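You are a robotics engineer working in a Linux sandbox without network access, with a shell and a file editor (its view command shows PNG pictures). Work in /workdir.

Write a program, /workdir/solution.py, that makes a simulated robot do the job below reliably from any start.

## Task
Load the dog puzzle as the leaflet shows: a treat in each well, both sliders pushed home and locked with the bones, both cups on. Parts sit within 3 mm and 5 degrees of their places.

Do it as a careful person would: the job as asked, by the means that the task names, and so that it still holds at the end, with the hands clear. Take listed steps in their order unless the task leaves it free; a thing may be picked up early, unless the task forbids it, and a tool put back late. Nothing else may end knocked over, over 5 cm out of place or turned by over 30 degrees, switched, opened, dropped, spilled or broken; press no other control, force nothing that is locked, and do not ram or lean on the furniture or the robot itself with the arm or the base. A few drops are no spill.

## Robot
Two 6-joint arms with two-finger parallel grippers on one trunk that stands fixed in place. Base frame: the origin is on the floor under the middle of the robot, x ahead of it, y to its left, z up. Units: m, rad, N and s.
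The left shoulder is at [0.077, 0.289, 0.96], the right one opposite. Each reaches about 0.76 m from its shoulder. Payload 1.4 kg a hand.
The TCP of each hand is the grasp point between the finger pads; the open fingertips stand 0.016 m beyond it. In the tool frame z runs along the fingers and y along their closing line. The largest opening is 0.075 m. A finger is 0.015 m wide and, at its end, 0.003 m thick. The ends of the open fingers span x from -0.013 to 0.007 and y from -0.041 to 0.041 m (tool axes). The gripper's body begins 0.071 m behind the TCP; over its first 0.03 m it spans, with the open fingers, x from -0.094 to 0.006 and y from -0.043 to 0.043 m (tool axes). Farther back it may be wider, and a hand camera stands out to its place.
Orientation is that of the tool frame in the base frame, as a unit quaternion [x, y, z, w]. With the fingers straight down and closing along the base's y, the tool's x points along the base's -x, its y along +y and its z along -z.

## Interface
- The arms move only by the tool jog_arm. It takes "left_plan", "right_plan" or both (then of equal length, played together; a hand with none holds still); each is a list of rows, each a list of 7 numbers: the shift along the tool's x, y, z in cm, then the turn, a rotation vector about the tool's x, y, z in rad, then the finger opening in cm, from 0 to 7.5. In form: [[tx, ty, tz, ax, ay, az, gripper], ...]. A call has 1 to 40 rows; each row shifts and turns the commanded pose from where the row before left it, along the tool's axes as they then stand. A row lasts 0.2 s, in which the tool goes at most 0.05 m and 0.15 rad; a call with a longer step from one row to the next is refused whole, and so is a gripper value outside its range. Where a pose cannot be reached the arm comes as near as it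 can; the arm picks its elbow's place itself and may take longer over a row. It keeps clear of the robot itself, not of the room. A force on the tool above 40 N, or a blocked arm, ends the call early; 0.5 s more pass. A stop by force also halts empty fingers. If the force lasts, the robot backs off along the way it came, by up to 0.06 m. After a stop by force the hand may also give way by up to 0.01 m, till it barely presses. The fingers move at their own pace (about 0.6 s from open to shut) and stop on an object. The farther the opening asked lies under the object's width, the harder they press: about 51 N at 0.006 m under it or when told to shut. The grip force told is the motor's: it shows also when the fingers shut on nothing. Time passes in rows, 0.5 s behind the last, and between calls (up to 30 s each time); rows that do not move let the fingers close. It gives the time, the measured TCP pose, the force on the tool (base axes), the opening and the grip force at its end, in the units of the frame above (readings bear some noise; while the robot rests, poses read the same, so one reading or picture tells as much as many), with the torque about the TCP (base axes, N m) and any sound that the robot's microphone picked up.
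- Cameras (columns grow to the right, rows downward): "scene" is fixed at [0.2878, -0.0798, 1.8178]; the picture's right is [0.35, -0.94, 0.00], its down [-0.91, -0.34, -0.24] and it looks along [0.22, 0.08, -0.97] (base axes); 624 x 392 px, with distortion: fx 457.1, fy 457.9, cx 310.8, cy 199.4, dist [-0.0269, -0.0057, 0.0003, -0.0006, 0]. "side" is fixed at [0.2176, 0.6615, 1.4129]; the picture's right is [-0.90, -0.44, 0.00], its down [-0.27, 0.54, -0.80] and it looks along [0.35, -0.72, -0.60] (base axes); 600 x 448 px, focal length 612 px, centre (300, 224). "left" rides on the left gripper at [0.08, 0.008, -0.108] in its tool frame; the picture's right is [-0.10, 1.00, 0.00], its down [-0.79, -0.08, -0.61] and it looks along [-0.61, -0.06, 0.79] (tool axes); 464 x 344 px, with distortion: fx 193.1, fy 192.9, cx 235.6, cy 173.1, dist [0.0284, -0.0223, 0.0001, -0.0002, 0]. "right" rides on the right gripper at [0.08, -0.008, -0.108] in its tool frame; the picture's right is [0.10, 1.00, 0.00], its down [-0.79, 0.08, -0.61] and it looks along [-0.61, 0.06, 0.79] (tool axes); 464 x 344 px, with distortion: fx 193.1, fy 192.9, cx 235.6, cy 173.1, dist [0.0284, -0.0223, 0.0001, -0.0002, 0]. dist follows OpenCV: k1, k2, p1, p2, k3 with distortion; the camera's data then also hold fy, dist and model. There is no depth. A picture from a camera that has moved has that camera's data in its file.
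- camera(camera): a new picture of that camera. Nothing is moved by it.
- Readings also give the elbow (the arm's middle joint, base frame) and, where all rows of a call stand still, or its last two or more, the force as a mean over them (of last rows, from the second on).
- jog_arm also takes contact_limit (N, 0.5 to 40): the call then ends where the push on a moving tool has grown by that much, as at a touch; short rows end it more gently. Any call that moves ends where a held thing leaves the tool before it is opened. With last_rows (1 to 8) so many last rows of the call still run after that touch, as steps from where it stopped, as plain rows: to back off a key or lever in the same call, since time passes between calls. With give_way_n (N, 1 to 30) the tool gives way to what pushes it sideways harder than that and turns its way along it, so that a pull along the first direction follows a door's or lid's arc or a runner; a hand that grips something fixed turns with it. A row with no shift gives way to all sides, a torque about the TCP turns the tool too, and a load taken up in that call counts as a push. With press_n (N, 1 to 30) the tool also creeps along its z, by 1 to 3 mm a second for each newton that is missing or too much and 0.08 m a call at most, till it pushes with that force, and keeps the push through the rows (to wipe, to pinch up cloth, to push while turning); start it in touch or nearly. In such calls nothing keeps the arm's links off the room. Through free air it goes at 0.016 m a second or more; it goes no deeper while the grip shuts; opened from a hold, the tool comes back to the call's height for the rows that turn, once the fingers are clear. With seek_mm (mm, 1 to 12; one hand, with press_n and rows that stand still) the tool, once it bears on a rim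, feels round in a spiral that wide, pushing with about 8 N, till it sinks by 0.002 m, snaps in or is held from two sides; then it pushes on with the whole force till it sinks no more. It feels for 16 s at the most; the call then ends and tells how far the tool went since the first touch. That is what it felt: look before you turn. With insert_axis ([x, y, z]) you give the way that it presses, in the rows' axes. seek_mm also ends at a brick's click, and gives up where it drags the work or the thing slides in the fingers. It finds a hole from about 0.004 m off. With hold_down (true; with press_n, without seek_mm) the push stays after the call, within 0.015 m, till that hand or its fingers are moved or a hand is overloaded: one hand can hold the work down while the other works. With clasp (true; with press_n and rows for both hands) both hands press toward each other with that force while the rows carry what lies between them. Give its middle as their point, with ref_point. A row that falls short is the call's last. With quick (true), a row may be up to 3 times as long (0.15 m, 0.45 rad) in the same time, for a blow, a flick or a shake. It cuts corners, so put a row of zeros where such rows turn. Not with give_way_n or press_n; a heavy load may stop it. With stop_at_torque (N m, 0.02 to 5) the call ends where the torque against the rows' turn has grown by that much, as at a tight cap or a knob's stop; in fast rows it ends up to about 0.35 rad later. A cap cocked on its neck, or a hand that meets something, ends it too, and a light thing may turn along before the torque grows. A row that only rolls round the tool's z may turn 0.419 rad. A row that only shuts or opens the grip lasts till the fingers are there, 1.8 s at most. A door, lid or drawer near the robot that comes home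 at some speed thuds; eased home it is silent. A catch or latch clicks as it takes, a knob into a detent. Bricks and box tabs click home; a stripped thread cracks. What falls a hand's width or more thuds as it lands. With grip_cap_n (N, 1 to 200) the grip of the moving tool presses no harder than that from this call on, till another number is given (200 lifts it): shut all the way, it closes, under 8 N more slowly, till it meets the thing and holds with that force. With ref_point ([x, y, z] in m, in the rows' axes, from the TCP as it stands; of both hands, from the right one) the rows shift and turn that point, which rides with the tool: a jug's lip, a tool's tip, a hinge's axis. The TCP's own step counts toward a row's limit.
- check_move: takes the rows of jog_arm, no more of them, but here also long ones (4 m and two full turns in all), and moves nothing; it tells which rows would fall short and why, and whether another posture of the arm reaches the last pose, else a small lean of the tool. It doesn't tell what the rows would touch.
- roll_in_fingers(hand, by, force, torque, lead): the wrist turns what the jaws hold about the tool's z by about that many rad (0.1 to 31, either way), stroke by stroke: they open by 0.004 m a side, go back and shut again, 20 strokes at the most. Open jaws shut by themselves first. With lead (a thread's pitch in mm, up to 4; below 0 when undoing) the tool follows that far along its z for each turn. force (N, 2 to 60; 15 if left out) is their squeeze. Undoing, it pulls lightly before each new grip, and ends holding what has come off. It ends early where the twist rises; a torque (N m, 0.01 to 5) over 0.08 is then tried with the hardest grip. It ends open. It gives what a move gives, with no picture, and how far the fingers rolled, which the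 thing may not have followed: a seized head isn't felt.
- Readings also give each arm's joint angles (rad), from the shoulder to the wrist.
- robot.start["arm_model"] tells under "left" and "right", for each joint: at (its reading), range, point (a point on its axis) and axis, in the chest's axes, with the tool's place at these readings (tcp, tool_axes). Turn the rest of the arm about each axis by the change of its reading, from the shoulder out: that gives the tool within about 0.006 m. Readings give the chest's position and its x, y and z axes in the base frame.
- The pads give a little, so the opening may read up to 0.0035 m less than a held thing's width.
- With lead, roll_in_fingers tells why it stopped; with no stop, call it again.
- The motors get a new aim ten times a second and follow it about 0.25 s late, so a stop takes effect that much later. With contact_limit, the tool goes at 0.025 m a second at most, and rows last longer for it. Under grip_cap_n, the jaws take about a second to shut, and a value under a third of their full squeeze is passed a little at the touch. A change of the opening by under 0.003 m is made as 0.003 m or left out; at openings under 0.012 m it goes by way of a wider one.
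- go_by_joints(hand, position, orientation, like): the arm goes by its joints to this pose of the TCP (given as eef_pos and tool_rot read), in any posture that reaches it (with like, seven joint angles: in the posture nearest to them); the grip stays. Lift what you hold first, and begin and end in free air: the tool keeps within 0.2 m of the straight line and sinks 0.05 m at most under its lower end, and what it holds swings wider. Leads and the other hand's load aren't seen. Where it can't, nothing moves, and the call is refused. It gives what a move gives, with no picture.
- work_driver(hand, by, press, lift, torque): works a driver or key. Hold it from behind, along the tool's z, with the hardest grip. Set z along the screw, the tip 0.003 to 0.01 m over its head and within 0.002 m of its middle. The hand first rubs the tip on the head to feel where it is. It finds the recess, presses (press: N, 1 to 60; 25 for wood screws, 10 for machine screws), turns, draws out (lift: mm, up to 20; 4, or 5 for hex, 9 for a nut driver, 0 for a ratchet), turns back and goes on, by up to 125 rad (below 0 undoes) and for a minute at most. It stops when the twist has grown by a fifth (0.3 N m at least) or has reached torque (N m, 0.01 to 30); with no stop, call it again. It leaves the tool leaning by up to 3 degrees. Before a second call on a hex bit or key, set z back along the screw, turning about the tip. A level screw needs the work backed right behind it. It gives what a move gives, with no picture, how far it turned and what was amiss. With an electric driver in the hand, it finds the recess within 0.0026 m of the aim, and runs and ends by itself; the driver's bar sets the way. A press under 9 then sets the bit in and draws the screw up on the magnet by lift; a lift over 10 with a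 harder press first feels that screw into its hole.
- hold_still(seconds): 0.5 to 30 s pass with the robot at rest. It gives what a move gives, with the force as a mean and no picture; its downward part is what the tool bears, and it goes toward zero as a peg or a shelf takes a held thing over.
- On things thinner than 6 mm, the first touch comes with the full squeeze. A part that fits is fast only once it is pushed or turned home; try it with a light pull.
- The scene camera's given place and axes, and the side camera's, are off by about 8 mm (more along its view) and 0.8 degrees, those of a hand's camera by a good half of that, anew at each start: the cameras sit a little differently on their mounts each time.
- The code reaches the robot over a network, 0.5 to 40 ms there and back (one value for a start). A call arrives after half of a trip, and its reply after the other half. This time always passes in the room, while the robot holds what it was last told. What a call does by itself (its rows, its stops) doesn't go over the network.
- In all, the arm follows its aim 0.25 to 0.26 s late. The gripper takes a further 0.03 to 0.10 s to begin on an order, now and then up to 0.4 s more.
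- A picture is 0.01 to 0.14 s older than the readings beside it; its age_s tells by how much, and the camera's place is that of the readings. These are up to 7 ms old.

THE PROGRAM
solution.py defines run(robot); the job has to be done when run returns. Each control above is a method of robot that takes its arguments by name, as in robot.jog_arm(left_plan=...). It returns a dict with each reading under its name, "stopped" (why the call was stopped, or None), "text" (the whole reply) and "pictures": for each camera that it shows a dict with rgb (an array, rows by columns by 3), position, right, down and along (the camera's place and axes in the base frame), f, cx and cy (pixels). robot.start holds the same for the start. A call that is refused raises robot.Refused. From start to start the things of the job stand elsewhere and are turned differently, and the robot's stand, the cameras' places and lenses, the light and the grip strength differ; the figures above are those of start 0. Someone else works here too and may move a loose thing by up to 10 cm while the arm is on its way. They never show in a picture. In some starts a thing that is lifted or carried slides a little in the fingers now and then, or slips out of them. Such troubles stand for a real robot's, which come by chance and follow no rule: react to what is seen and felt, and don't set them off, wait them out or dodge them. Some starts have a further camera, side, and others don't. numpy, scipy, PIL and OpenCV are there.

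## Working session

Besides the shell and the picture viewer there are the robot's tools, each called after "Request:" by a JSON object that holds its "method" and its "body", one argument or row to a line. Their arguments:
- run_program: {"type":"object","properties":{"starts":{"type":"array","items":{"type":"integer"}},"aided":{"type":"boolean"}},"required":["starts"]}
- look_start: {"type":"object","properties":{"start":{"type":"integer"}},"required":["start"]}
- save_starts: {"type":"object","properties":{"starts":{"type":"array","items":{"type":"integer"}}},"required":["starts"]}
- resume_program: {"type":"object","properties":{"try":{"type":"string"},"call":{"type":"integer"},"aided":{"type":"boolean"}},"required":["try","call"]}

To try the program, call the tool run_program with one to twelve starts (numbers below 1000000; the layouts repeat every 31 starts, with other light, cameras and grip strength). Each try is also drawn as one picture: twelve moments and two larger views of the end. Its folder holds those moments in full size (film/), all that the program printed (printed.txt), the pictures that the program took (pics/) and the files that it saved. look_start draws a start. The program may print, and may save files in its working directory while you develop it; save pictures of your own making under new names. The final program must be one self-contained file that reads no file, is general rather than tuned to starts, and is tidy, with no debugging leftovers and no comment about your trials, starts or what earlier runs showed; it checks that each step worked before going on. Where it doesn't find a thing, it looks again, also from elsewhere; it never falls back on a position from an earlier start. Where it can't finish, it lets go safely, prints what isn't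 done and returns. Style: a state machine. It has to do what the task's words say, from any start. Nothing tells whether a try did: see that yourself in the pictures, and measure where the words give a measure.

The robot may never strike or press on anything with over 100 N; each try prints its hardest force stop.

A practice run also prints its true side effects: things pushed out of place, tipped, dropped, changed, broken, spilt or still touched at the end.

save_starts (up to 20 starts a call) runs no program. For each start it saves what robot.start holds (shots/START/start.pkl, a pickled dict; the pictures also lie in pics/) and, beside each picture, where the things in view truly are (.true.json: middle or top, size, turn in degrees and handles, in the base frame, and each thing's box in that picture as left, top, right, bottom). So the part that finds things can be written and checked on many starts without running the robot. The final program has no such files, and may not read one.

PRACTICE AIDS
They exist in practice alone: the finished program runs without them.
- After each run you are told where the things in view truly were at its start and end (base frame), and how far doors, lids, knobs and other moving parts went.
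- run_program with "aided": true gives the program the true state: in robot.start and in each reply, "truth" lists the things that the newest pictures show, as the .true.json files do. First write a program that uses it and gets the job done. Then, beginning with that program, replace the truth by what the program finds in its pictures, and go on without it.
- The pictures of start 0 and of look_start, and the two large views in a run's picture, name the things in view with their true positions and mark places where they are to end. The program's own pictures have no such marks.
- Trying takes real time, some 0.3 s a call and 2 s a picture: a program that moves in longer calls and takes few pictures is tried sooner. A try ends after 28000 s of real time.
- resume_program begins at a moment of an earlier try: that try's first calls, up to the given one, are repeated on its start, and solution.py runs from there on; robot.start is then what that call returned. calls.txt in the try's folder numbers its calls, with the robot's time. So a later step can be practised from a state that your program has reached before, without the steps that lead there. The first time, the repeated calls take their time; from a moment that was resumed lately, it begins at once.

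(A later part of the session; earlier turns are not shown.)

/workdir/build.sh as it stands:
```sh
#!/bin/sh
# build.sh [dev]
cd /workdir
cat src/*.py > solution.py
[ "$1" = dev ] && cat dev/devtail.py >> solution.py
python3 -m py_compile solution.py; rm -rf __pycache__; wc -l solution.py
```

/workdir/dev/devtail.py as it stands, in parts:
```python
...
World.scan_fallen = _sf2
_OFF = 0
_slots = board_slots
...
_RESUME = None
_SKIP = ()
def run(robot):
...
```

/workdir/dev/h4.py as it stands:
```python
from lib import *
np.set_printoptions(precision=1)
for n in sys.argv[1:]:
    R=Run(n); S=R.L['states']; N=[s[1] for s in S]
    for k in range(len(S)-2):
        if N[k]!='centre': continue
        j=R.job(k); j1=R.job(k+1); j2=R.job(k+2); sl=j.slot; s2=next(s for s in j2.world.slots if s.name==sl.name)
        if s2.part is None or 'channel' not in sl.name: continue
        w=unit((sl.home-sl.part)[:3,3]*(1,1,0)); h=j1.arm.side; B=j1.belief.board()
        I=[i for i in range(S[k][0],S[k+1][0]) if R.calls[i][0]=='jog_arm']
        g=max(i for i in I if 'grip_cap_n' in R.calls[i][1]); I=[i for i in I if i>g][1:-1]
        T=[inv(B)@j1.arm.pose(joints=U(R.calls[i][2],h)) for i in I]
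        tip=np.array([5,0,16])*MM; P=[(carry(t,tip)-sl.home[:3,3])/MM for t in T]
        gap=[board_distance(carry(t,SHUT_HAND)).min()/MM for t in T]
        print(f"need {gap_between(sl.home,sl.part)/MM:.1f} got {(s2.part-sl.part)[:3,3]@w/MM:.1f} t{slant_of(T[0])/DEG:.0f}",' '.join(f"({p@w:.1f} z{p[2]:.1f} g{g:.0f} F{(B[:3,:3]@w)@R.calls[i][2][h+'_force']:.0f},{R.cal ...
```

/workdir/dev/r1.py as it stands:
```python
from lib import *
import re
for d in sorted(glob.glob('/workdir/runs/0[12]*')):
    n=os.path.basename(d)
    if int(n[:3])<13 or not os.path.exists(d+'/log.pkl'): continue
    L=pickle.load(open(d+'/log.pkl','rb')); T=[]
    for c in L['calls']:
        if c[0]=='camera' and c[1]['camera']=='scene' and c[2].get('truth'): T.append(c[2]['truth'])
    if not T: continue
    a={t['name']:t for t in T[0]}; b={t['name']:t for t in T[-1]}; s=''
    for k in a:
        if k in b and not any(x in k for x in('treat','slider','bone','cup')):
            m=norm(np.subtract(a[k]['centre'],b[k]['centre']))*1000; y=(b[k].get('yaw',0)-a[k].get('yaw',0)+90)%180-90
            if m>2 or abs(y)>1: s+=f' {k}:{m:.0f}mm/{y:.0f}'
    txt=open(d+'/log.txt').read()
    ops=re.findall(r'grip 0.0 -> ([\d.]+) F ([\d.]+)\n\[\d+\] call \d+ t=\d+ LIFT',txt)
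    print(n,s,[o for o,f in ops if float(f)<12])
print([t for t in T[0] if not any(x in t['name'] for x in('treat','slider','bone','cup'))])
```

```bash
cd /workdir; cat src/70_plan.py; cat dev/h3.py; cat dev/sum.sh
```

```text
# ---------------------------------------------------------------- choosing arm, grasp and way

YAWS = np.arange(36) * 10 * DEG
TILTS = np.array([-7, 0, 7, 14, 21, 28, 35, 42, 48, 54]) * DEG
LEAN = 6.5 * DEG                # how far a part is tipped on its way in
RELAY_COST = 3.0
BLOCKED_COST = 14.0
BEAM_X, BEAM_Z = 0.178, 0.885   # the robot's own stand lies behind and below these
OPEN_HAND, SHUT_HAND = hand_points(WIDE_OPEN), hand_points(0)


def closing_points(width, loose):
    """Points of the hand as it comes down on a part, and of the fingertips on their way to it."""
    tips = [points[points[:, 2] > 5 * MM] for points in (hand_points(width), hand_points(width + loose / 2))]
    return np.vstack([hand_points(width + loose), *tips])


class Hold:
    """The ways to take a kind of part: the tool in the part's frame, for every yaw and forward tilt."""

    def __init__(self, kind, tips, width, force, release, tilts=TILTS):
        self.force = force
        self.loose = (11 if kind is TREAT else 16) * MM     # how much wider than the part the fingers come down
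        self.release = release * MM     # how much the fingers open to let go
        self.spare = 4 * MM * (tips * MM > TRAY_RIM)    # low fingers that stay wider have the tray's wall too
        matrices = about(2, YAWS)[:, None] @ about(1, -tilts) @ DOWNWARD
        heights = (tips + 5.9 * np.cos(tilts) + 6.7 * np.abs(np.sin(tilts))) * MM
        self.grasps = pose(matrices, heights[:, None] * UP - matrices @ PAD)
        self.widths = np.full(len(YAWS), width * MM)
        self.costs = np.zeros((len(YAWS), 1))
        self.turns = np.where(wrap(YAWS + 0.01, kind.period or YAWS[1]) ** 2 < 0.001, 0, np.inf)
        askew = np.abs(wrap(YAWS, np.pi))
        steps = np.round(askew / YAWS[1]).astype(int)
        if kind is BONE:
            # A finger would wedge in its waist, so it is taken end to end, or across the nearer end.
            across = askew < 45 * DEG
            self.grasps[across, :, 0, 3] -= 16.5 * MM * np.sign(np.cos(YAWS[across, None]))
            self.widths = (32 * np.sin(askew) * ~across + 11 * np.cos(askew) + 13) * MM
            self.costs = np.array([2, 2.5, 4, *[np.inf] * 3, 3, 1.5, 1.2, 0])[steps, None]
        if kind in FALLEN:
            # It is set up by its handle; lengthwise it can only be fetched.
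            across = askew < 45 * DEG
            self.grasps[across, :, 0, 3] += kind.handle[0]
            self.grasps[across, :, 2, 3] += np.maximum(kind.handle[2] - heights, 0)
            self.widths = np.where(across, width * MM, np.ptp(kind.corners[:, 0])) + 4 * MM * (steps % 9 > 0)
            self.costs = np.array([0, 2, *[np.inf] * 6, 6, 4])[steps, None]
        self.leaving = np.stack([hand_points(width + self.release) for width in self.widths])[:, None]
        self.taking = np.stack([closing_points(width, self.loose) for width in self.widths])[:, None]


HOLDS = {TREAT: Hold(TREAT, 2.5, 23, 6, 6), SLIDER: Hold(SLIDER, 13.5, 16.8, 35, 9),
         BONE: Hold(BONE, 32.0, 45, 35, 5), CUP: Hold(CUP, 34.0, 18.4, 35, 9)}
HOLDS.update({kind: Hold(kind, 2.5, kind.width, 6 if kind.part is TREAT else 20, 12, np.arange(-42, 55, 6) * DEG)
              for kind in FALLEN})


@dataclass
class Plan:
    cost: float
    arm: Arm
    thing: Thing
    grasp: np.ndarray
    width: float
    aside: bool = False         # whether the part is only taken out of the way


@dataclass
class Berth:
    """Somewhere to put a part down: a slot, or a free spot on the way to one."""
    frame: np.ndarray
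    costs: np.ndarray           # for each turn of the part
    slot: Slot = None
    tipped: np.ndarray = None   # how a fallen part is turned up before it is let go

    def frames(self):
        """Where the part is let go, for each turn."""
        return self.frame @ pose(about(2, YAWS)) @ (np.eye(4) if self.tipped is None else self.tipped)


def slant_of(tools):
    return np.arccos(np.clip(-tools[..., 2, 2], -1, 1))


def intrusion(points):
    """How far forward some points would have to go to be clear of the robot's stand."""
    return (np.maximum(BEAM_X - points[..., 0], 0) * ramp(-points[..., 2], -BEAM_Z - 0.01, -BEAM_Z + 0.01)).max(-1)


def stance_costs(world, arm, tools, points, skip=None):
    """How awkward each pose of the tool is: stretched, tilted or near other things."""
    lifted = tools.copy()
    lifted[..., 2, 3] = np.maximum(tools[..., 2, 3], world.ceiling() + 0.04)
    joints, high = arm.joints_for(tools), arm.joints_for(lifted)
    fine = (joint_room(joints) > 0.12) & (joint_room(high) > 0.06)
    joints, tools, points = joints[fine], tools[fine], np.broadcast_to(points, fine.shape + points.shape[-2:])[fine]
    stretch = ramp(-joints[:, 2], -1.15, -0.5) ** 2 + ramp(-high[fine][:, 2], -STRAIGHT - 0.2, -STRAIGHT + 0.1)
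    placed = points @ tools[:, :3, :3].transpose(0, 2, 1) + tools[:, None, :3, 3]
    low, gap = placed[..., 2] < world.ceiling() - 4 * MM, np.ones(placed.shape[:-1])
    gap[low] = world.clearance(placed[low], skip)
    gap = gap.min(-1)
    heap = map_value(world.clutter, placed)
    inside = ((TABLE_Z + heap + 0.02 - placed[..., 2]) * (heap > 0)).max(-1)
    grazing = (TABLE_Z + 14 * MM - placed[..., 2]) * (points[..., 2] < -0.05)
    costs = np.full(fine.shape, np.inf)
    costs[fine] = ((slant_of(tools) / (28 * DEG)) ** 2 + 3 * stretch
                   + 0.25 * joints[:, 5] ** 2 + 8 * ramp(arm.mirror * joints[:, 0], 0.9, 1.4)
                   + 2 * ramp(-gap, -10 * MM, -2 * MM) ** 2 + 3000 * intrusion(placed)
                   + 3000 * np.maximum(2 * MM - gap, 0) + 150 * inside + 500 * grazing.max(-1))
    return costs


def berth_costs(world, arm, berth, tools, points):
    """A part is set into a slot the less surely, the more the tool is tilted."""
    return stance_costs(world, arm, tools, points) + (berth.slot is not None) * (slant_of(tools) / (27 * DEG)) ** 4


def grasp_costs(world, arm, hold, berth):
    """What it costs to bring a part to a berth, for each grasp."""
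    if berth.tipped is not None:
        costs, square = np.full(hold.grasps.shape[:2], np.inf), hold.costs[:, 0] == 0
        tools = berth.frames()[:, None, None] @ hold.grasps[square]
        costs[square] = (stance_costs(world, arm, tools, hold.leaving[square]) + berth.costs[:, None, None]).min(0)
        return costs
    costs = berth_costs(world, arm, berth, berth.frame @ hold.grasps, hold.leaving)
    return np.min([np.roll(costs, -turn, 0) + cost for turn, cost in enumerate(berth.costs)], 0)


def release_pose(slot):
    """Where the part is when the fingers let go of it, in the board's frame."""
    height = {TREAT: slot.rim + 1 * MM, BONE: slot.rim - 9 * MM}.get(slot.kind, slot.entry[2, 3])
    return raised(slot.entry, height - slot.entry[2, 3])


def slot_berths(world, slots):
    return [Berth(world.belief.board() @ release_pose(slot), HOLDS[slot.kind].turns, slot) for slot in slots]


def free_spots(world, kind, count=5):
    """Free places on the table or the tray, near the robot's middle."""
    xs, ys = np.meshgrid(np.arange(0.28, 0.57, 0.02), np.arange(-0.32, 0.33, 0.02))
    places = np.c_[xs.ravel(), ys.ravel(), np.full(xs.size, TABLE_Z)]
    room = np.min([world.from_board(places) - 0.01, np.abs(world.from_tray(places) + 0.004), map_value(world.bare, places)]
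                  + [norm(places - thing.pose[:3, 3], axis=1) - thing.kind.radius for thing in world.loose], 0) - kind.radius
    rating = np.minimum(room, 0.035) - 0.12 * norm(places[:, :2] - (0.36, 0), axis=1) + 20 * np.minimum(room - 0.02, 0)
    spots = []
    for _ in range(count):
        spots.append(world.standing(kind, shift(places[rating.argmax()])))
        rating[norm(places - places[rating.argmax()], axis=1) < 0.07] = -np.inf
    return spots


def righting_berths(world, kind):
    """Free spots, on which a fallen part is let go so far turned up that it settles on its foot."""
    berths = []
    for rank, angle in enumerate(kind.ways_up):
        tipped = pose(about(1, -angle))
        corners = carry(tipped, kind.corners)
        height = max(-corners[:, 2].min(), 11.5 * MM - carry(tipped, kind.handle)[2])
        tipped = shift(-corners[:, 0].mean(), 0, height) @ tipped
        berths += [Berth(spot, np.full(len(YAWS), 2.0 * rank), tipped=tipped) for spot in free_spots(world, kind, 3)]
    return berths


def spot_berths(world, arms, kind, onward, relay_cost):
    """Free spots, with what it costs to take the part from there to one of the onward berths."""
    hold, berths = HOLDS[kind], []
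    rest = {arm: np.min([grasp_costs(world, arm, hold, berth) for berth in onward], 0) if onward else 0 for arm in arms}
    for spot in free_spots(world, kind):
        there = {arm: stance_costs(world, arm, spot @ hold.grasps, hold.taking) for arm in arms}
        costs = [min((np.roll(there[arm], -turn, 0) + hold.costs + rest[arm]).min() for arm in arms)
                 for turn in range(len(YAWS))]
        berths.append(Berth(spot, relay_cost + np.minimum(costs, 100)))
    return berths


def best_plan(world, arms, things, berths, inertia=1.0):
    """The best arm, part and grasp by which to get a part to one of the berths."""
    hold, plans = HOLDS[things[0].kind], []
    for arm in arms:
        rest = hold.costs + np.min([grasp_costs(world, arm, hold, berth) for berth in berths], 0)
        for thing in things:
            tools = thing.pose @ hold.grasps

            def unlike(other):
                return np.minimum(norm(tools[..., :3, :3] - other[:3, :3], axis=(-2, -1)), 0.5) / 0.5

            costs = (rest + stance_costs(world, arm, tools, hold.taking, thing) + 8 * max(0.7 - thing.score, 0)
                     + inertia * (0.3 * unlike(arm.pose()) + 10 * min(gap_between(thing.pose, arm.pose()), 0.06))
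                     + sum(4 - 2.5 * unlike(snag) for snag in world.snags if gap_between(snag, thing.pose) < 0.025))
            yaw, tilt = np.unravel_index(costs.argmin(), costs.shape)
            plans.append(Plan(costs.min(), arm, thing, hold.grasps[yaw, tilt], hold.widths[yaw]))
    return min(plans, key=lambda plan: plan.cost)


def make_way(world, arms, plan, berths):
    """Where a neighbour blocks the planned grasp, a plan to set that neighbour aside."""
    best = plan
    for other in [thing for thing in world.loose if 0 < gap_between(thing.pose, plan.thing.pose) < 0.18]:
        world.loose.remove(other)
        cost_without = best_plan(world, arms, [plan.thing], berths).cost
        world.loose.append(other)
        if cost_without < plan.cost - 4:
            aside = best_plan(world, arms, [other], spot_berths(world, arms, other.kind, [], 0))
            aside.cost, aside.aside = aside.cost + cost_without, True
            best = min(best, aside, key=lambda plan: plan.cost)
    return best


def way_in(slot, target, direction, lean):
    """Poses of a part that dips its leading edge into its place, slides up to the wall and is laid level."""
    edge = target[:3, 3] + (slot.kind.pieces[0] @ target[:3, :3].T @ direction).max() * direction
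    floor, play = target[2, 3], np.sign(lean) * MM
    steps = [(lean, -3 * play, slot.rim + 5 * MM), (lean, -3 * play, slot.rim - 3 * MM),
             (lean, 3.2 * play, slot.rim - 3.5 * MM), (0, 3.2 * play, slot.rim - 5.5 * MM), (0, play, floor - 2.5 * MM)]
    return [pose(rot(angle * np.cross(UP, direction)), edge + ahead * direction + (height - floor) * UP) @ shift(-edge) @ target
            for angle, ahead, height in steps]


def fingertips_at(place):
    """Poses of the shut hand, tilted to all sides, whose lowest edge lies at a place."""
    rolls = about(2, np.array([0, 90, -90]) * DEG)
    matrices = about(2, YAWS)[:, None, None] @ about(1, -TILTS)[:, None] @ rolls @ DOWNWARD
    points = SHUT_HAND @ np.swapaxes(matrices, -1, -2)
    lowest = points[..., 2:] < points[..., 2:].min(-2, keepdims=True) + 0.2 * MM
    return pose(matrices, place - (points * lowest).sum(-2) / lowest.sum(-2))


def viewpoint(world, arms, near_arm, place, distance, slant, earlier):
    """An arm and a pose from which its camera looks down on a place at some slant, away from earlier viewpoints."""
    matrices = (about(2, YAWS)[:, None] @ about(1, -TILTS) @ DOWNWARD)[:, :, None]
    sights = np.array([[0.04, 0, distance], [0.015, 0, distance]])
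    tools = pose(matrices.repeat(2, 2), place - (matrices @ sights[..., None])[..., 0])
    tools[..., 2, 3] += np.maximum(world.ceiling() + 0.004 - (tools[..., 2, :3] @ OPEN_HAND.T).min(-1) - tools[..., 2, 3], 0)
    costs = []
    for arm in arms:
        rays = unit((tools @ arm.lens())[..., :3, 3] - place)
        turn = norm(tools[..., :3, :3] - arm.pose()[:3, :3], axis=(-2, -1))
        costs.append(stance_costs(world, arm, tools, OPEN_HAND) + ((np.arccos(rays[..., 2]) - slant) / (18 * DEG)) ** 2
                     + (0.6 * turn if arm is near_arm else 3)
                     + sum(6 * ramp(-norm(rays - unit(eye - place), axis=-1), -0.35, -0.1) for eye in earlier))
    index, *which = np.unravel_index(np.argmin(costs), np.shape(costs))
    return (arms[index], tools[tuple(which)]) if np.min(costs) < 30 else None


def hoisted(arm, frame, points, height):
    """A pose with the lowest of some points of the tool at a height, tilted outward as far as the elbow needs."""
    outward = arm.bearing(frame[:3, 3])
    tilts = about(2, outward) @ about(1, -np.arange(25) * DEG) @ about(2, -outward)
    frames = pose(tilts @ frame[:3, :3], frame[:3, 3])
    frames[:, 2, 3] = height - (frames[:, 2, :3] @ points.T).min(-1)
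    return frames[np.minimum(arm.joints_for(frames)[:, 2], STRAIGHT).argmax()]


def high_road(arm, goal, points, ceiling):
    """Joints for a way to the goal on which the given points of the tool stay above the ceiling and off the stand."""
    def above(frame):
        frame = hoisted(arm, frame, points, max(ceiling, carry(frame, points)[:, 2].min()))
        return shift(intrusion(carry(frame, points)), 0, 0) @ frame

    def outward_of(frame):
        return (frame - arm.base)[:3, 3] * (1, 1, 0)

    start = arm.pose()
    ends = [above(start), above(goal)]
    if gap_between(start, goal) > 0.1:
        radius = np.clip(min(norm(outward_of(end)) for end in ends), 0.36, 0.52)
        drawn_in = [shift(-unit(outward_of(end)) * max(0, norm(outward_of(end)) - radius)) @ end for end in ends]
        ends[1:1] = [frame for frame in drawn_in if arm.reaches(frame)]
    path = arm.line(start, ends[0])
    corners = arm.joints_for(np.array(ends))
    for first, last in zip(corners, corners[1:]):
        for joints in np.linspace(first, last, int(np.abs(last - first).max() / 0.07) + 2)[1:]:
            path.append(arm.joints_for(above(arm.pose(joints=joints))))
    return path + arm.line(ends[-1], goal)
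from lib import *
np.set_printoptions(precision=1)
A=[];V=[]
for d in sorted(glob.glob('/workdir/runs/'+sys.argv[1]+'*')):
    R=Run(os.path.basename(d)); S=R.L['states']; N=[s[1] for s in S]; out=[]
    def true(k,sl):
        for i in range(S[k+1][0]-1,S[k][0]-1,-1):
            TT=R.calls[i][2].get('truth') or []; bb=next((t for t in TT if 'board' in t['name']),None)
            for t in TT:
                if bb and 'treat' in t['name']:
                    loc=carry(inv(flat(*bb['centre'][:2],.774,bb['yaw']*DEG)),t['centre'])-sl.home[:3,3]
                    if norm(loc[:2])<.012: return loc[:2]/MM
    for k in range(len(S)-2):
        if N[k]=='inspect':
            j=R.job(k+1); sl=j.slot
            if sl.kind is TREAT and sl.part is not None and (t:=true(k,sl)) is not None: V.append([*((sl.part-sl.home)[:2,3]/MM-t),sl.home[1,3]>0])
        if N[k]!='centre': continue
        j=R.job(k); j1=R.job(k+1); j2=R.job(k+2); sl=j.slot; s2=next(s for s in j2.world.slots if s.name==sl.name)
        if s2.part is None: continue
        w=unit((sl.home-sl.part)[:3,3]*(1,1,0)); h=j1.arm.side; B=j1.belief.board(); u=np.cross(UP,w)
        I=[i for i in range(S[k][0],S[k+1][0]) if R.calls[i][0]=='jog_arm']
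        g=max(i for i in I if 'grip_cap_n' in R.calls[i][1]); I=[i for i in I if i>g][1:]
        P=[carry(inv(B)@j1.arm.pose(joints=U(R.calls[i][2],h)),PAD) for i in I]
        m=(s2.part-sl.part)[:3,3]/MM; H=np.array(P)-P[0]
        A.append([gap_between(sl.home,sl.part)/MM,H[-3]@w/MM,m@w,H[-3]@u/MM,m@u,gap_between(s2.part,sl.home)/MM])
        print(os.path.basename(d)[4:],sl.name.split()[3][:2],f"need {A[-1][0]:.1f} hand",H[1:]@w/MM,f"side {H[-3]@u/MM:.1f} z{(P[0][2]-sl.home[2,3])/MM:.0f} got {m@w:.1f} {m@u:.1f} -> {A[-1][-1]:.1f} tilt {slant_of(j1.arm.pose())/DEG:.0f} rad {(B[:3,:3]@w)@unit((j1.arm.pose()-j1.arm.base)[:3,3]*(1,1,0)):.1f}")
A=np.array(A); print(len(A),A.mean(0),A.std(0),'trail',(A[:,1]-A[:,2]).mean(),(A[:,1]-A[:,2]).std())
V=np.array(V,float)
for c in (0,1): print('seen-true',V[V[:,2]==c,:2].mean(0),V[V[:,2]==c,:2].std(0))
#!/bin/sh
# sum.sh run [from to]: one line per CHOOSE
f=$(ls -d /workdir/runs/$1*|head -1)/log.txt
awk -v a=${2:-0} -v b=${3:-9999} '/^\[[0-9]+\]/{n=substr($1,2)+0} n>=a&&n<=b' $f | grep "^\[\|plan\|  to \|early\|inslot\|MOVED\|FALLEN\|DROP" | sed 's/^\[\([0-9]*\)\] call \([0-9]*\) t=[0-9]* \(...\).*/|\1\3/; s/  */ /g; s/\[ /[/g; s/ inslot [a-z ]* m/ m/; s/seats //; s/ slant.*//; s/\(-\?\)0\. /0 /g; s/ 74[04]\. *\]/]/; s/ tilt / t/; s/ yaw / y/; s/ plan//; s/ pic.*BOARD/ BOARD/; s/ ended early//; s/right/R/; s/left/L/' | tr -d '\n' | sed 's/|\([0-9]*CHO\)/\n\1/g; s/|[0-9]*\(LIF\|REL\|CAR\|SET\)/ \1/g' | cut -c1-330; echo
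```

```bash
cd /workdir; sed -i 's/^_SKIP = ()/_SKIP = ("slider","bone","cup")/; s/^_OFF = 0/_OFF = 3.2/' dev/devtail.py; ./build.sh dev; sed -i 's/^_SKIP = .*/_SKIP = ()/; s/^_OFF = .*/_OFF = 0/' dev/devtail.py; grep -n "^_SKIP\|^_OFF" solution.py dev/devtail.py; cat src/60_world.py
```

```text
2324 solution.py
solution.py:2292:_OFF = 3.2
solution.py:2301:_SKIP = ("slider","bone","cup")
dev/devtail.py:164:_OFF = 0
dev/devtail.py:173:_SKIP = ()


# ---------------------------------------------------------------- what lies where

REGION_MIDDLE, REGION_HALF = np.array([0.54, 0.04]), np.array([0.36, 0.58])
MAP_CELL = 5 * MM
HOME_X = END_X - 25.5
UNSEEN, DOUBTFUL, CONFIRMED = 0.5, 0.6, 0.8             # scores of a loose part
# How far a fit may stray from its guess: in lean, in yaw, along the table and in height.
STANDING = (0.1 * DEG, 10 * DEG, 8 * MM, 0.1 * MM)
LEANING = (6 * DEG, 10 * DEG, 8 * MM, 3 * MM)
HALF_IN = (4 * DEG, 10 * DEG, 8 * MM, 2 * MM)
JUST_SEEN = (0.1 * DEG, 1 * DEG, 0.6 * MM, 1 * MM)      # a low camera tells a part's height better than its distance
NEARBY = [shift(6 * MM * x, 6 * MM * y, 0) for x, y in ((0, 0), (1, 0), (-1, 0), (0, 1), (0, -1))]


@dataclass(eq=False)
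class Thing:
    kind: Kind
    pose: np.ndarray
    score: float = 1.0          # of its match from above
    merit: float = 0.0          # of its last fit in a hand's picture


@dataclass(eq=False)
class Slot:
    """A part's place. Poses are in the board's frame, and heights are those of the part's foot."""
    name: str
    kind: Kind
    entry: np.ndarray           # where the part is set down
    home: np.ndarray            # where it is to end
    rim: float                  # where it would first bear if it missed
    part: np.ndarray = None     # where it was last seen, once it is in
    done: bool = False

    def misfit(self, part, floor):
        """How far a part is from lying level on the floor of this slot's recess; up to 1 is as good as none."""
        x, y, _ = (part - self.home)[:3, 3]
        if self.kind is TREAT:
            return np.hypot(x, y) / (8 * MM)
        yaw = wrap(yaw_of(part), self.kind.period) if self.kind.period else 0
        return max(np.hypot(0 if self.kind is SLIDER else x, y) / (2.6 * MM), (part[2, 3] - floor) / (3 * MM),
                   tilt_of(part) / (4.2 * DEG), abs(yaw) / (3.2 * DEG))

    def seats(self, part):
        """Little shows of a slider in its channel, but there it can only lie level, and under the lips it is caught."""
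        x, y, z = np.abs(part - self.entry)[:3, 3]
        if self.kind is SLIDER and x > 20 * MM and max(y, z) < 5 * MM:
            return True
        return self.misfit(part, self.home[2, 3]) < (1.7 if self.kind is SLIDER else 1)

    def at_home(self, part, tries=np.inf):
        """Whether a part may stay. The margin for a treat's measured place shrinks with the tries to centre it."""
        if self.kind is SLIDER:
            return self.seats(part) and abs(part[0, 3]) > abs(self.home[0, 3]) - 1.5 * MM
        return self.seats(part) and gap_between(part, self.home) < min(1.9 + 0.15 * tries if self.kind is TREAT else 3, 3) * MM


def board_slots():
    """All places, in the leaflet's order."""
    rows = [("treat in channel well", TREAT, WELL_X, WELL_X, CHANNEL_Y, WELL_FLOOR, CHANNEL_FLOOR),
            ("treat in cup well", TREAT, SEAT_X, SEAT_X, SEAT_Y, CUP_WELL_FLOOR, SEAT_FLOOR),
            ("slider", SLIDER, (ENTRY_X + LIP_X) / 2, HOME_X, CHANNEL_Y, CHANNEL_FLOOR, 0),
            ("bone", BONE, HOLE_X, HOLE_X, CHANNEL_Y, HOLE_FLOOR, CHANNEL_FLOOR),
            ("cup", CUP, SEAT_X, SEAT_X, SEAT_Y, SEAT_FLOOR, 0)]
    return [Slot(f"{end} {name}", kind, *(flat(sign * x * MM, y * MM, z * MM) for x in (entry_x, home_x)), rim * MM)
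            for name, kind, entry_x, home_x, y, z, rim in rows for sign, end in ((-1, "left"), (1, "right"))]


def gap_between(a, b):
    return norm((a - b)[:2, 3])


def overlap(a, b):
    return gap_between(a.pose, b.pose) < 0.9 * (a.kind.foot + b.kind.foot)


def map_value(image, points):
    cells = np.round((points[..., :2] - REGION_MIDDLE + REGION_HALF) / MAP_CELL).astype(int)
    cells = np.clip(cells, 0, np.array(image.shape[::-1]) - 1)
    return image[cells[..., 1], cells[..., 0]]


class World:
    def __init__(self, belief):
        self.belief = belief
        self.slots = board_slots()
        self.loose = []
        self.snags = []                             # poses of the tool at which no part could be taken
        self.tray = None
        self.clutter = np.zeros((2, 2), np.float32)  # a map of the heights to keep above
        self.bare = np.zeros((2, 2), np.float32)     # a map of how far the free table top extends

    def things(self, skip=None):
        board = self.belief.board()
        placed = [Thing(slot.kind, board @ slot.part) for slot in self.slots if slot.part is not None and slot is not skip]
        return placed + [thing for thing in self.loose if thing is not skip]

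    def blockers(self, picture, skip=None):
        return [planes for thing in self.things(skip)
                if thing.kind is not TREAT and not (isinstance(skip, Thing) and overlap(skip, thing))
                for planes in bodies(thing.kind, inv(picture.camera) @ thing.pose)]

    def from_board(self, points):
        return box_distance(carry(inv(self.belief.board()), points), BOARD_HALF, 17 * MM)

    def from_tray(self, points):
        if self.tray is None:
            return np.ones(np.shape(points)[:-1])
        return box_distance(carry(inv(self.tray), points), TRAY_HALF, TRAY_CORNER)

    def standing(self, kind, frame):
        """The pose in which a part would stand level there."""
        board, place = self.belief.board(), frame[:3, 3]
        on_board = board[2, 3] + board_height(carry(inv(board), place), kind.foot - 3 * MM)
        return flat(*place[:2], max(on_board, TABLE_Z + TRAY_FLOOR * (self.from_tray(place) < 0)), yaw_of(frame))

    def ceiling(self):
        """A height above the board and all parts."""
        tops = [carry(thing.pose, thing.kind.corners)[:, 2].max() for thing in self.things()]
        return max(tops + [TABLE_Z + TRAY_FLOOR + CUP.height]) + 14 * MM

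    def clearance(self, points, skip=None):
        """The distance of each point from the board, the tray's rim, the parts and the room under them."""
        beside = np.abs(self.from_tray(points) + TRAY_WALL / 2) - TRAY_WALL / 2
        gap = np.minimum(board_distance(carry(inv(self.belief.board()), points)),
                         prism_distance(beside, points[..., 2] - TABLE_Z - TRAY_RIM))
        for thing in self.things(skip):
            x, y, _ = thing.pose[:3, 3]
            near = np.hypot(points[:, 0] - x, points[:, 1] - y) < thing.kind.radius + 0.012 + 0.05 * tilt_of(thing.pose)
            for planes in thing.kind.planes:
                planes = planes @ inv(thing.pose)
                planes = planes[planes[:, 2] > -0.3]
                gap[near] = np.minimum(gap[near], (points[near] @ planes[:, :3].T + planes[:, 3]).max(-1))
        return gap

    def by_a_heap(self, thing):
        return map_value(self.clutter, carry(thing.pose, about(2, np.arange(12) * 30 * DEG) @ (0.04, 0, 0))).any()

    def track_tray(self, picture):
        """Fit the tray anew, so that its walls are known from the same picture as the parts beside them."""
        if self.tray is not None:
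            fit = fit_tray(picture, inv(picture.camera) @ self.tray, (12, 9, 6, 4, 3, 2), self.blockers(picture))
            if fit.agree > 35 and fit.share > 0.55:
                tray = picture.camera @ fit.seen
                self.tray = flat(*tray[:2, 3], TABLE_Z, yaw_of(tray))

    def map_table(self, picture):
        """Find the tray, and take all else that is large and not the table's wood for a heap to keep off."""
        rgb, valid, places = picture.from_above(REGION_MIDDLE, REGION_HALF, TABLE_Z + 5 * MM, MAP_CELL)
        wood = like_table(rgb, valid)
        metal = np.maximum(like_metal(rgb), 0.5 * ~wood) * (self.from_board(places) > 0)
        score, tray = match_rectangle(metal, valid, places, TRAY_HALF, MAP_CELL)
        if score > 0.5:
            self.tray = flat(*tray[:2, 3], TABLE_Z, yaw_of(tray))
        self.track_tray(picture)

        def depth(mask, operation, size):
            disc = cv2.getStructuringElement(cv2.MORPH_ELLIPSE, (size, size))
            return MAP_CELL * cv2.distanceTransform(cv2.morphologyEx(mask.astype(np.uint8), operation, disc), cv2.DIST_L2, 5)

        known = (self.from_board(places) < 0.025) | (self.from_tray(places) < 0.01)
        free = depth(valid & (wood | known), cv2.MORPH_OPEN, 3) > 0
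        _, patches, sizes, _ = cv2.connectedComponentsWithStats(free.astype(np.uint8), connectivity=4)
        free &= sizes[patches, cv2.CC_STAT_AREA] * MAP_CELL ** 2 > 0.01
        self.clutter = np.minimum(3 * depth(valid & ~free, cv2.MORPH_OPEN, 13), 0.27)
        self.bare = depth(free, cv2.MORPH_CLOSE, 3)

    def matches(self, picture, kinds, middle, half, cell, on_board, least):
        floor = TABLE_Z + (BOARD_HEIGHT - 2 * MM if on_board else TRAY_FLOOR / 2)
        return [Thing(kind, self.standing(kind, place), score) for kind in kinds
                for score, place in peaks(*match_face(picture, kind, middle, half, floor, cell), floor, least, 1.6 * kind.radius)
                if (self.from_board(place[:3, 3]) < 5 * MM) == on_board and map_value(self.clutter, place[:3, 3]) < 0.02]

    def candidates(self, picture, middle, half, cell, on_board=False):
        """What looks like an upright part, without those that overlap a likelier one."""
        found, kept = self.matches(picture, KINDS, middle, half, cell, on_board, 0.5), []
        for thing in sorted(found, key=lambda thing: 0.35 * (thing.kind is TREAT) - thing.score):
            if all(gap_between(thing.pose, other.pose) > 0.8 * (thing.kind.radius + other.kind.radius) for other in kept):
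                kept.append(thing)
        return kept

    def take_stock(self, picture):
        """List the loose parts anew from the scene camera's picture, but forget none that it fails to show."""
        kept = [old for old in self.loose if old.kind in FALLEN or self.from_board(old.pose[:3, 3]) < 0]
        found = [new for new in self.candidates(picture, REGION_MIDDLE, REGION_HALF, 1.6 * MM)
                 if not any(overlap(new, old) for old in kept) and (new.score > DOUBTFUL or not self.by_a_heap(new))]
        unseen = [Thing(old.kind, old.pose, UNSEEN) for old in self.loose if not any(overlap(new, old) for new in kept + found)]
        self.loose = kept + found + unseen

    def fit_standing(self, picture, kind, guesses, skip, freedom=STANDING):
        """The best fit of a part from some guesses, first close by and then farther off."""
        others, (lean, yaw, slide, rise) = self.blockers(picture, skip), freedom
        sigma = [lean, lean, yaw if kind.period else 1e-4, slide, slide, rise]
        starts = ([(guess, (5, 3, 2, 2)) for guess in guesses]
                  + [(near @ guess, (12, 9, 6, 4, 3, 2)) for near in NEARBY for guess in guesses])
        return best_fit(fit_part(picture, kind, inv(picture.camera) @ guess, reaches, sigma, others=others)
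                        for guess, reaches in starts)

    def share_in_view(self, picture, thing):
        face = carry(inv(picture.camera) @ thing.pose, thing.kind.face[:, :3])
        return picture.shows(face, self.blockers(picture, thing)).mean()

    def track(self, picture, thing, least=LIKELY, freedom=STANDING):
        """Fit a loose part anew in a hand's picture. Tells whether it is there."""
        if self.share_in_view(picture, thing) < 0.3:
            return False
        fit = self.fit_standing(picture, thing.kind, [self.standing(thing.kind, thing.pose)], thing, freedom)
        if fit.merit < SURE:
            leaning = self.fit_standing(picture, thing.kind, [thing.pose], thing, LEANING)
            fit = leaning if leaning.merit > fit.merit + 0.15 else fit
        if fit.merit < least:
            return False
        thing.pose, thing.score = picture.camera @ fit.seen, max(thing.score, CONFIRMED)
        thing.merit = fit.merit * (1 - 0.5 * ramp(tilt_of(thing.pose), 0, 20 * DEG))
        return True

    def scan(self, picture, middle, half, on_board=False):
        """Put right what is known of the loose parts round a place. Gives those that the picture shows."""
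        if self.from_tray(np.r_[middle, TABLE_Z]) < half:
            self.track_tray(picture)
        near = [thing for thing in self.loose if norm(thing.pose[:2, 3] - middle) < half + 0.05]
        found = [thing for thing in near if self.track(picture, thing)]
        self.loose = [thing for thing in self.loose
                      if thing not in near or thing.score > UNSEEN or self.share_in_view(picture, thing) < 0.9]
        placed = [thing for thing in self.things() if thing not in self.loose]
        for new in self.candidates(picture, middle, (half, half), 1.25 * MM, on_board):
            if not any(overlap(new, old) for old in found + placed) and self.track(picture, new, 0.42):
                self.loose = [old for old in self.loose if old in found or not overlap(new, old)] + [new]
                found.append(new)
        return found

    def scan_fallen(self, picture, part, middle):
        """Look for a toppled part close round a place. It displaces a known part only if it fits better."""
        kinds = [kind for kind in FALLEN if kind.part is part]
        beside = self.from_board(np.r_[middle, TABLE_Z])
        found = [thing for on_board, possible in ((False, beside > -0.04), (True, beside < 0.04)) if possible
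                 for thing in self.matches(picture, kinds, middle, (0.06, 0.06), 1.6 * MM, on_board, 0.4)
                 if np.abs(thing.pose[:2, 3] - middle).max() < 0.035]
        others = [thing for thing in self.things() if thing.kind.part is not part and thing.score >= CONFIRMED]
        found = [thing for thing in sorted(found, key=lambda thing: -thing.score)[:6]
                 if self.track(picture, thing, 0.42) and not any(overlap(thing, other) for other in others)]
        new = max(found, key=lambda thing: thing.merit, default=None)
        if new and all(old in self.loose and old.merit < new.merit - 0.1
                       for old in self.things() if old.kind.part is part and overlap(new, old)):
            self.loose = [old for old in self.loose if not overlap(new, old)] + [new]

    def find_in_slot(self, picture, slot):
        """The merit and the pose of the part in a slot. A treat is too small for its height to be seen."""
        board = self.belief.board()
        to_board = inv(board) @ picture.camera
        guesses = [board @ flat(*slot.part[:2, 3], slot.home[2, 3]), board @ slot.home]
        guesses += [board @ between(slot.entry, slot.home, k / 4) for k in range(4) if slot.kind is SLIDER]
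        fit = self.fit_standing(picture, slot.kind, guesses, slot)
        if slot.kind is not TREAT:
            leaning = self.fit_standing(picture, slot.kind, [picture.camera @ fit.seen] + guesses, slot, HALF_IN)
            if leaning.merit > fit.merit + (0.35 if slot.seats(to_board @ leaning.seen) else 0.1):
                fit = leaning
        return fit.merit, to_board @ fit.seen
```

Request:
{"method": "run_program", "body": {
  "starts": [93,66,74,82,89],
  "aided": true
}}

```text
start 93: the program ran to its end; ended at 500 s after 236 calls; force stops 0; side effects: none; picture: runs/023_start93/film.png
truly, at the start (base frame, m): dog puzzle board middle [0.526, 0.186, 0.757], turned -93.0 degrees; liver treat middle [0.487, -0.042, 0.75], turned 102.0 degrees; liver treat middle [0.489, -0.114, 0.75], turned 125.0 degrees; liver treat middle [0.481, -0.156, 0.75], turned -90.0 degrees; liver treat middle [0.428, -0.023, 0.746], turned 163.0 degrees; puzzle slider middle [0.549, -0.062, 0.757], turned -90.0 degrees; puzzle cup middle [0.621, -0.07, 0.766], turned -90.0 degrees; locking bone middle [0.537, -0.13, 0.765], turned -90.0 degrees; puzzle slider middle [0.549, -0.198, 0.757], turned -90.0 degrees; puzzle cup middle [0.721, -0.206, 0.762], turned -168.0 degrees; locking bone middle [0.682, -0.132, 0.761], turned -96.0 degrees; puzzle parts tray middle [0.555, -0.13, 0.746], turned -90.0 degrees
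truly, at the end (base frame, m): dog puzzle board middle [0.526, 0.186, 0.757], turned -93.0 degrees; liver treat middle [0.472, 0.1, 0.766], turned 119.0 degrees; liver treat middle [0.566, 0.071, 0.755], turned -159.0 degrees; liver treat middle [0.482, 0.276, 0.766], turned -23.0 degrees; liver treat middle [0.576, 0.295, 0.755], turned 162.0 degrees; puzzle slider middle [0.549, -0.062, 0.757], turned -90.0 degrees; puzzle cup middle [0.621, -0.07, 0.766], turned -90.0 degrees; locking bone middle [0.537, -0.13, 0.765], turned -90.0 degrees; puzzle slider middle [0.549, -0.198, 0.757], turned -90.0 degrees; puzzle cup middle [0.721, -0.206, 0.762], turned -168.0 degrees; locking bone middle [0.682, -0.132, 0.761], turned -96.0 degrees; small yellow t-shirt middle [0.612, 0.541, 0.774], its own corners (two of the hem, then the upper outer ends) [[0.612, 0.472, 0.742], [0.612, 0.529, 0.741], [0.706, 0.57, 0.741], [0.53, 0.482, 0.745]], the middle of its top edge [0.617, 0.632, 0.741], 21% lying open
The puzzle is loaded.
END truth OK t1 t1 t2 t1
END cpu 32s clock 500.4 calls 236 pics 60

start 66: the program ran to its end; ended at 484 s after 256 calls; force stops 0; side effects: none; picture: runs/023_start66/film.png
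truly, at the start (base frame, m): dog puzzle board middle [0.422, 0.229, 0.757], turned 168.0 degrees; liver treat middle [0.407, 0.009, 0.75], turned 79.0 degrees; liver treat middle [0.448, -0.02, 0.75], turned 58.0 degrees; liver treat middle [0.428, -0.121, 0.75], turned -110.0 degrees; liver treat middle [0.374, -0.065, 0.746], turned 28.0 degrees; puzzle slider middle [0.499, -0.012, 0.757], turned -90.0 degrees; puzzle cup middle [0.571, -0.02, 0.766], turned -90.0 degrees; locking bone middle [0.487, -0.08, 0.765], turned -90.0 degrees; puzzle slider middle [0.499, -0.148, 0.757], turned -90.0 degrees; puzzle cup middle [0.571, -0.14, 0.766], turned -90.0 degrees; locking bone middle [0.56, -0.08, 0.765], turned -90.0 degrees; puzzle parts tray middle [0.505, -0.08, 0.746], turned -90.0 degrees
truly, at the end (base frame, m): dog puzzle board middle [0.422, 0.229, 0.757], turned 168.0 degrees; liver treat middle [0.347, 0.293, 0.766], turned 78.0 degrees; liver treat middle [0.517, 0.258, 0.766], turned 132.0 degrees; liver treat middle [0.304, 0.207, 0.755], turned -162.0 degrees; liver treat middle [0.524, 0.161, 0.755], turned -54.0 degrees; puzzle slider middle [0.499, -0.012, 0.757], turned -90.0 degrees; puzzle cup middle [0.571, -0.02, 0.766], turned -90.0 degrees; locking bone middle [0.487, -0.08, 0.765], turned -90.0 degrees; puzzle slider middle [0.499, -0.148, 0.757], turned -90.0 degrees; puzzle cup middle [0.571, -0.14, 0.766], turned -90.0 degrees; locking bone middle [0.56, -0.08, 0.765], turned -90.0 degrees; small yellow t-shirt middle [0.562, 0.591, 0.774], its own corners (two of the hem, then the upper outer ends) [[0.562, 0.522, 0.742], [0.562, 0.579, 0.741], [0.656, 0.62, 0.741], [0.48, 0.532, 0.745]], the middle of its top edge [0.567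, 0.682, 0.741], 21% lying open
The puzzle is loaded.
END truth OK t2 t1 t2 t1
END cpu 36s clock 484.4 calls 256 pics 68

start 74: the program ran to its end; ended at 516 s after 241 calls; force stops 0; side effects: none; picture: runs/023_start74/film.png
truly, at the start (base frame, m): dog puzzle board middle [0.49, 0.185, 0.757], turned -90.0 degrees; liver treat middle [0.431, -0.052, 0.75], turned -90.0 degrees; liver treat middle [0.431, -0.104, 0.75], turned -90.0 degrees; liver treat middle [0.431, -0.156, 0.75], turned -90.0 degrees; liver treat middle [0.405, -0.224, 0.75], turned 44.0 degrees; puzzle slider middle [0.48, -0.036, 0.757], turned 95.0 degrees; puzzle cup middle [0.562, -0.067, 0.766], turned -2.0 degrees; locking bone middle [0.521, -0.131, 0.765], turned -130.0 degrees; puzzle slider middle [0.499, -0.198, 0.757], turned -90.0 degrees; puzzle cup middle [0.647, -0.153, 0.762], turned -37.0 degrees; locking bone middle [0.583, -0.195, 0.765], turned 96.0 degrees; puzzle parts tray middle [0.505, -0.13, 0.746], turned -90.0 degrees
truly, at the end (base frame, m): dog puzzle board middle [0.49, 0.185, 0.757], turned -90.0 degrees; liver treat middle [0.442, 0.274, 0.766], turned -70.0 degrees; liver treat middle [0.443, 0.096, 0.766], turned -71.0 degrees; liver treat middle [0.537, 0.297, 0.755], turned 29.0 degrees; liver treat middle [0.536, 0.073, 0.755], turned 116.0 degrees; puzzle slider middle [0.48, -0.036, 0.757], turned 95.0 degrees; puzzle cup middle [0.562, -0.067, 0.766], turned -2.0 degrees; locking bone middle [0.521, -0.131, 0.765], turned -130.0 degrees; puzzle slider middle [0.499, -0.198, 0.757], turned -90.0 degrees; puzzle cup middle [0.647, -0.153, 0.762], turned -37.0 degrees; locking bone middle [0.583, -0.195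, 0.765], turned 96.0 degrees; small yellow t-shirt middle [0.562, 0.541, 0.774], its own corners (two of the hem, then the upper outer ends) [[0.562, 0.472, 0.742], [0.562, 0.529, 0.741], [0.656, 0.57, 0.741], [0.48, 0.482, 0.745]], the middle of its top edge [0.567, 0.632, 0.741], 21% lying open; puzzle parts tray middle [0.505, -0.13, 0.746], turned -90.0 degrees
The puzzle is loaded.
END truth OK t1 t2 t1 t0
END cpu 33s clock 516.1 calls 241 pics 65

start 82: the program ran to its end; ended at 561 s after 273 calls; force stops 0; side effects: none; picture: runs/023_start82/film.png
truly, at the start (base frame, m): dog puzzle board middle [0.484, 0.184, 0.757], turned -77.0 degrees; liver treat middle [0.481, -0.052, 0.75], turned -90.0 degrees; liver treat middle [0.481, -0.104, 0.75], turned -90.0 degrees; liver treat middle [0.481, -0.156, 0.75], turned -90.0 degrees; liver treat middle [0.484, -0.235, 0.75], turned 175.0 degrees; puzzle slider middle [0.55, -0.041, 0.757], turned -120.0 degrees; puzzle cup middle [0.621, -0.07, 0.766], turned -90.0 degrees; locking bone middle [0.537, -0.13, 0.765], turned -90.0 degrees; puzzle slider middle [0.549, -0.198, 0.757], turned -90.0 degrees; puzzle cup middle [0.724, -0.202, 0.762], turned 94.0 degrees; locking bone middle [0.61, -0.13, 0.765], turned -90.0 degrees; puzzle parts tray middle [0.555, -0.13, 0.746], turned -90.0 degrees
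truly, at the end (base frame, m): dog puzzle board middle [0.484, 0.184, 0.757], turned -77.0 degrees; liver treat middle [0.418, 0.26, 0.766], turned -67.0 degrees; liver treat middle [0.457, 0.089, 0.766], turned -78.0 degrees; liver treat middle [0.504, 0.304, 0.755], turned -8.0 degrees; liver treat middle [0.554, 0.085, 0.755], turned 177.0 degrees; puzzle slider middle [0.55, -0.041, 0.757], turned -120.0 degrees; puzzle cup middle [0.621, -0.07, 0.766], turned -90.0 degrees; locking bone middle [0.537, -0.13, 0.765], turned -90.0 degrees; puzzle slider middle [0.549, -0.198, 0.757], turned -90.0 degrees; puzzle cup middle [0.724, -0.202, 0.762], turned 94.0 degrees; locking bone middle [0.61, -0.13, 0.765], turned -90.0 degrees; small yellow t-shirt middle [0.612, 0.541, 0.774], its own corners (two of the hem, then the upper outer ends) [[0.612, 0.472, 0.742], [0.612, 0.529, 0.741], [0.706, 0.57, 0.741], [0.53, 0.482, 0.745]], the middle of its top edge [0.617, 0.632, 0.741], 21% lying open; puzzle parts tray middle [0.555, -0.13, 0.746], turned -90.0 degrees
The puzzle is loaded.
END truth OK t1 t2 t1 t0
END cpu 33s clock 561.1 calls 273 pics 70

start 89: the program ran to its end; ended at 444 s after 202 calls; force stops 0; side effects: none; picture: runs/023_start89/film.png
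truly, at the start (base frame, m): dog puzzle board middle [0.49, 0.135, 0.757], turned -90.0 degrees; liver treat middle [0.412, -0.114, 0.75], turned 157.0 degrees; liver treat middle [0.431, -0.154, 0.75], turned -90.0 degrees; liver treat middle [0.431, -0.206, 0.75], turned -90.0 degrees; liver treat middle [0.405, -0.277, 0.75], turned -176.0 degrees; puzzle slider middle [0.499, -0.112, 0.757], turned -90.0 degrees; puzzle cup middle [0.571, -0.12, 0.766], turned -90.0 degrees; locking bone middle [0.487, -0.18, 0.765], turned -90.0 degrees; puzzle slider middle [0.499, -0.248, 0.757], turned -90.0 degrees; puzzle cup middle [0.571, -0.24, 0.766], turned -90.0 degrees; locking bone middle [0.56, -0.18, 0.765], turned -90.0 degrees; puzzle parts tray middle [0.505, -0.18, 0.746], turned -90.0 degrees
truly, at the end (base frame, m): dog puzzle board middle [0.49, 0.135, 0.757], turned -90.0 degrees; liver treat middle [0.537, 0.248, 0.755], turned 157.0 degrees; liver treat middle [0.441, 0.224, 0.766], turned 10.0 degrees; liver treat middle [0.441, 0.048, 0.766], turned -60.0 degrees; liver treat middle [0.536, 0.021, 0.755], turned -166.0 degrees; puzzle slider middle [0.499, -0.112, 0.757], turned -90.0 degrees; puzzle cup middle [0.571, -0.12, 0.766], turned -90.0 degrees; locking bone middle [0.487, -0.18, 0.765], turned -90.0 degrees; puzzle slider middle [0.499, -0.248, 0.757], turned -90.0 degrees; puzzle cup middle [0.571, -0.24, 0.766], turned -90.0 degrees; locking bone middle [0.56, -0.18, 0.765], turned -90.0 degrees; small yellow t-shirt middle [0.562, 0.491, 0.774], its own corners (two of the hem, then the upper outer ends) [[0.562, 0.422, 0.742], [0.562, 0.479, 0.741], [0.656, 0.52, 0.741], [0.48, 0.432, 0.745]], the middle of its top edge [0.567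, 0.582, 0.741], 21% lying open; puzzle parts tray middle [0.505, -0.18, 0.746], turned -90.0 degrees
The puzzle is loaded.
END truth OK t1 t1 t1 t2
END cpu 28s clock 443.5 calls 202 pics 54
```

```bash
cd /workdir; cp -r src bak/src_023; cd dev; python3 h4.py 023 2>&1 | tail -40; python3 r1.py 023 2>&1 | tail
```

```text
need 3.5 got 1.7 t7 (-1.2 z10.7 g3 F-0,1) (-0.9 z10.3 g3 F-4,3) (1.1 z12.0 g3 F-5,0) (3.6 z11.5 g2 F-7,2) (4.4 z11.1 g3 F-2,0)
need 3.0 got 3.1 t7 (-4.2 z10.2 g4 F1,2) (-2.8 z10.1 g5 F-1,3) (-2.2 z10.2 g4 F-1,3) (-1.9 z10.2 g4 F-2,2) (0.1 z10.0 g5 F-1,2) (1.4 z10.5 g6 F0,1)
022_start74  ['21.0', '20.8', '21.6', '21.1', '20.8', '20.8', '20.7']
022_start82  ['20.7', '21.2', '20.9', '20.9', '21.4', '21.2', '20.9']
022_start89  ['20.7']
022_start93  ['20.8', '20.1', '20.8', '21.5', '21.1']
023_start66  ['20.7', '20.7', '20.7', '21.1', '20.7', '21.4', '21.1', '20.7']
023_start74  ['20.8', '21.1', '21.0', '21.1', '20.8', '20.8']
023_start82  ['21.4', '20.9', '20.7', '21.2', '21.2', '20.9', '20.9']
023_start89  ['20.7', '21.1', '21.1', '21.5', '20.7']
023_start93  ['21.1', '20.8', '21.5', '21.1', '21.1', '20.8']
[{'name': 'dog puzzle board', 'centre': [0.526, 0.186, 0.757], 'size': [0.296, 0.188, 0.034], 'yaw': -93.0, 'tilt': 0, 'foot_top_z': [0.74, 0.774]}, {'name': 'small yellow t-shirt', 'centre': [0.612, 0.541, 0.774], 'corners': [[0.636, 0.643, 0.742], [0.509, 0.466, 0.746], [0.592, 0.434, 0.753], [0.721, 0.531, 0.749]], 'top_z': 0.86, 'own_corners': [[0.612, 0.472, 0.742], [0.612, 0.529, 0.741], [0.706, 0.57, 0.741], [0.53, 0.482, 0.745]], 'lies_open': 0.21, 'neck': [0.617, 0.632, 0.741]}]
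```

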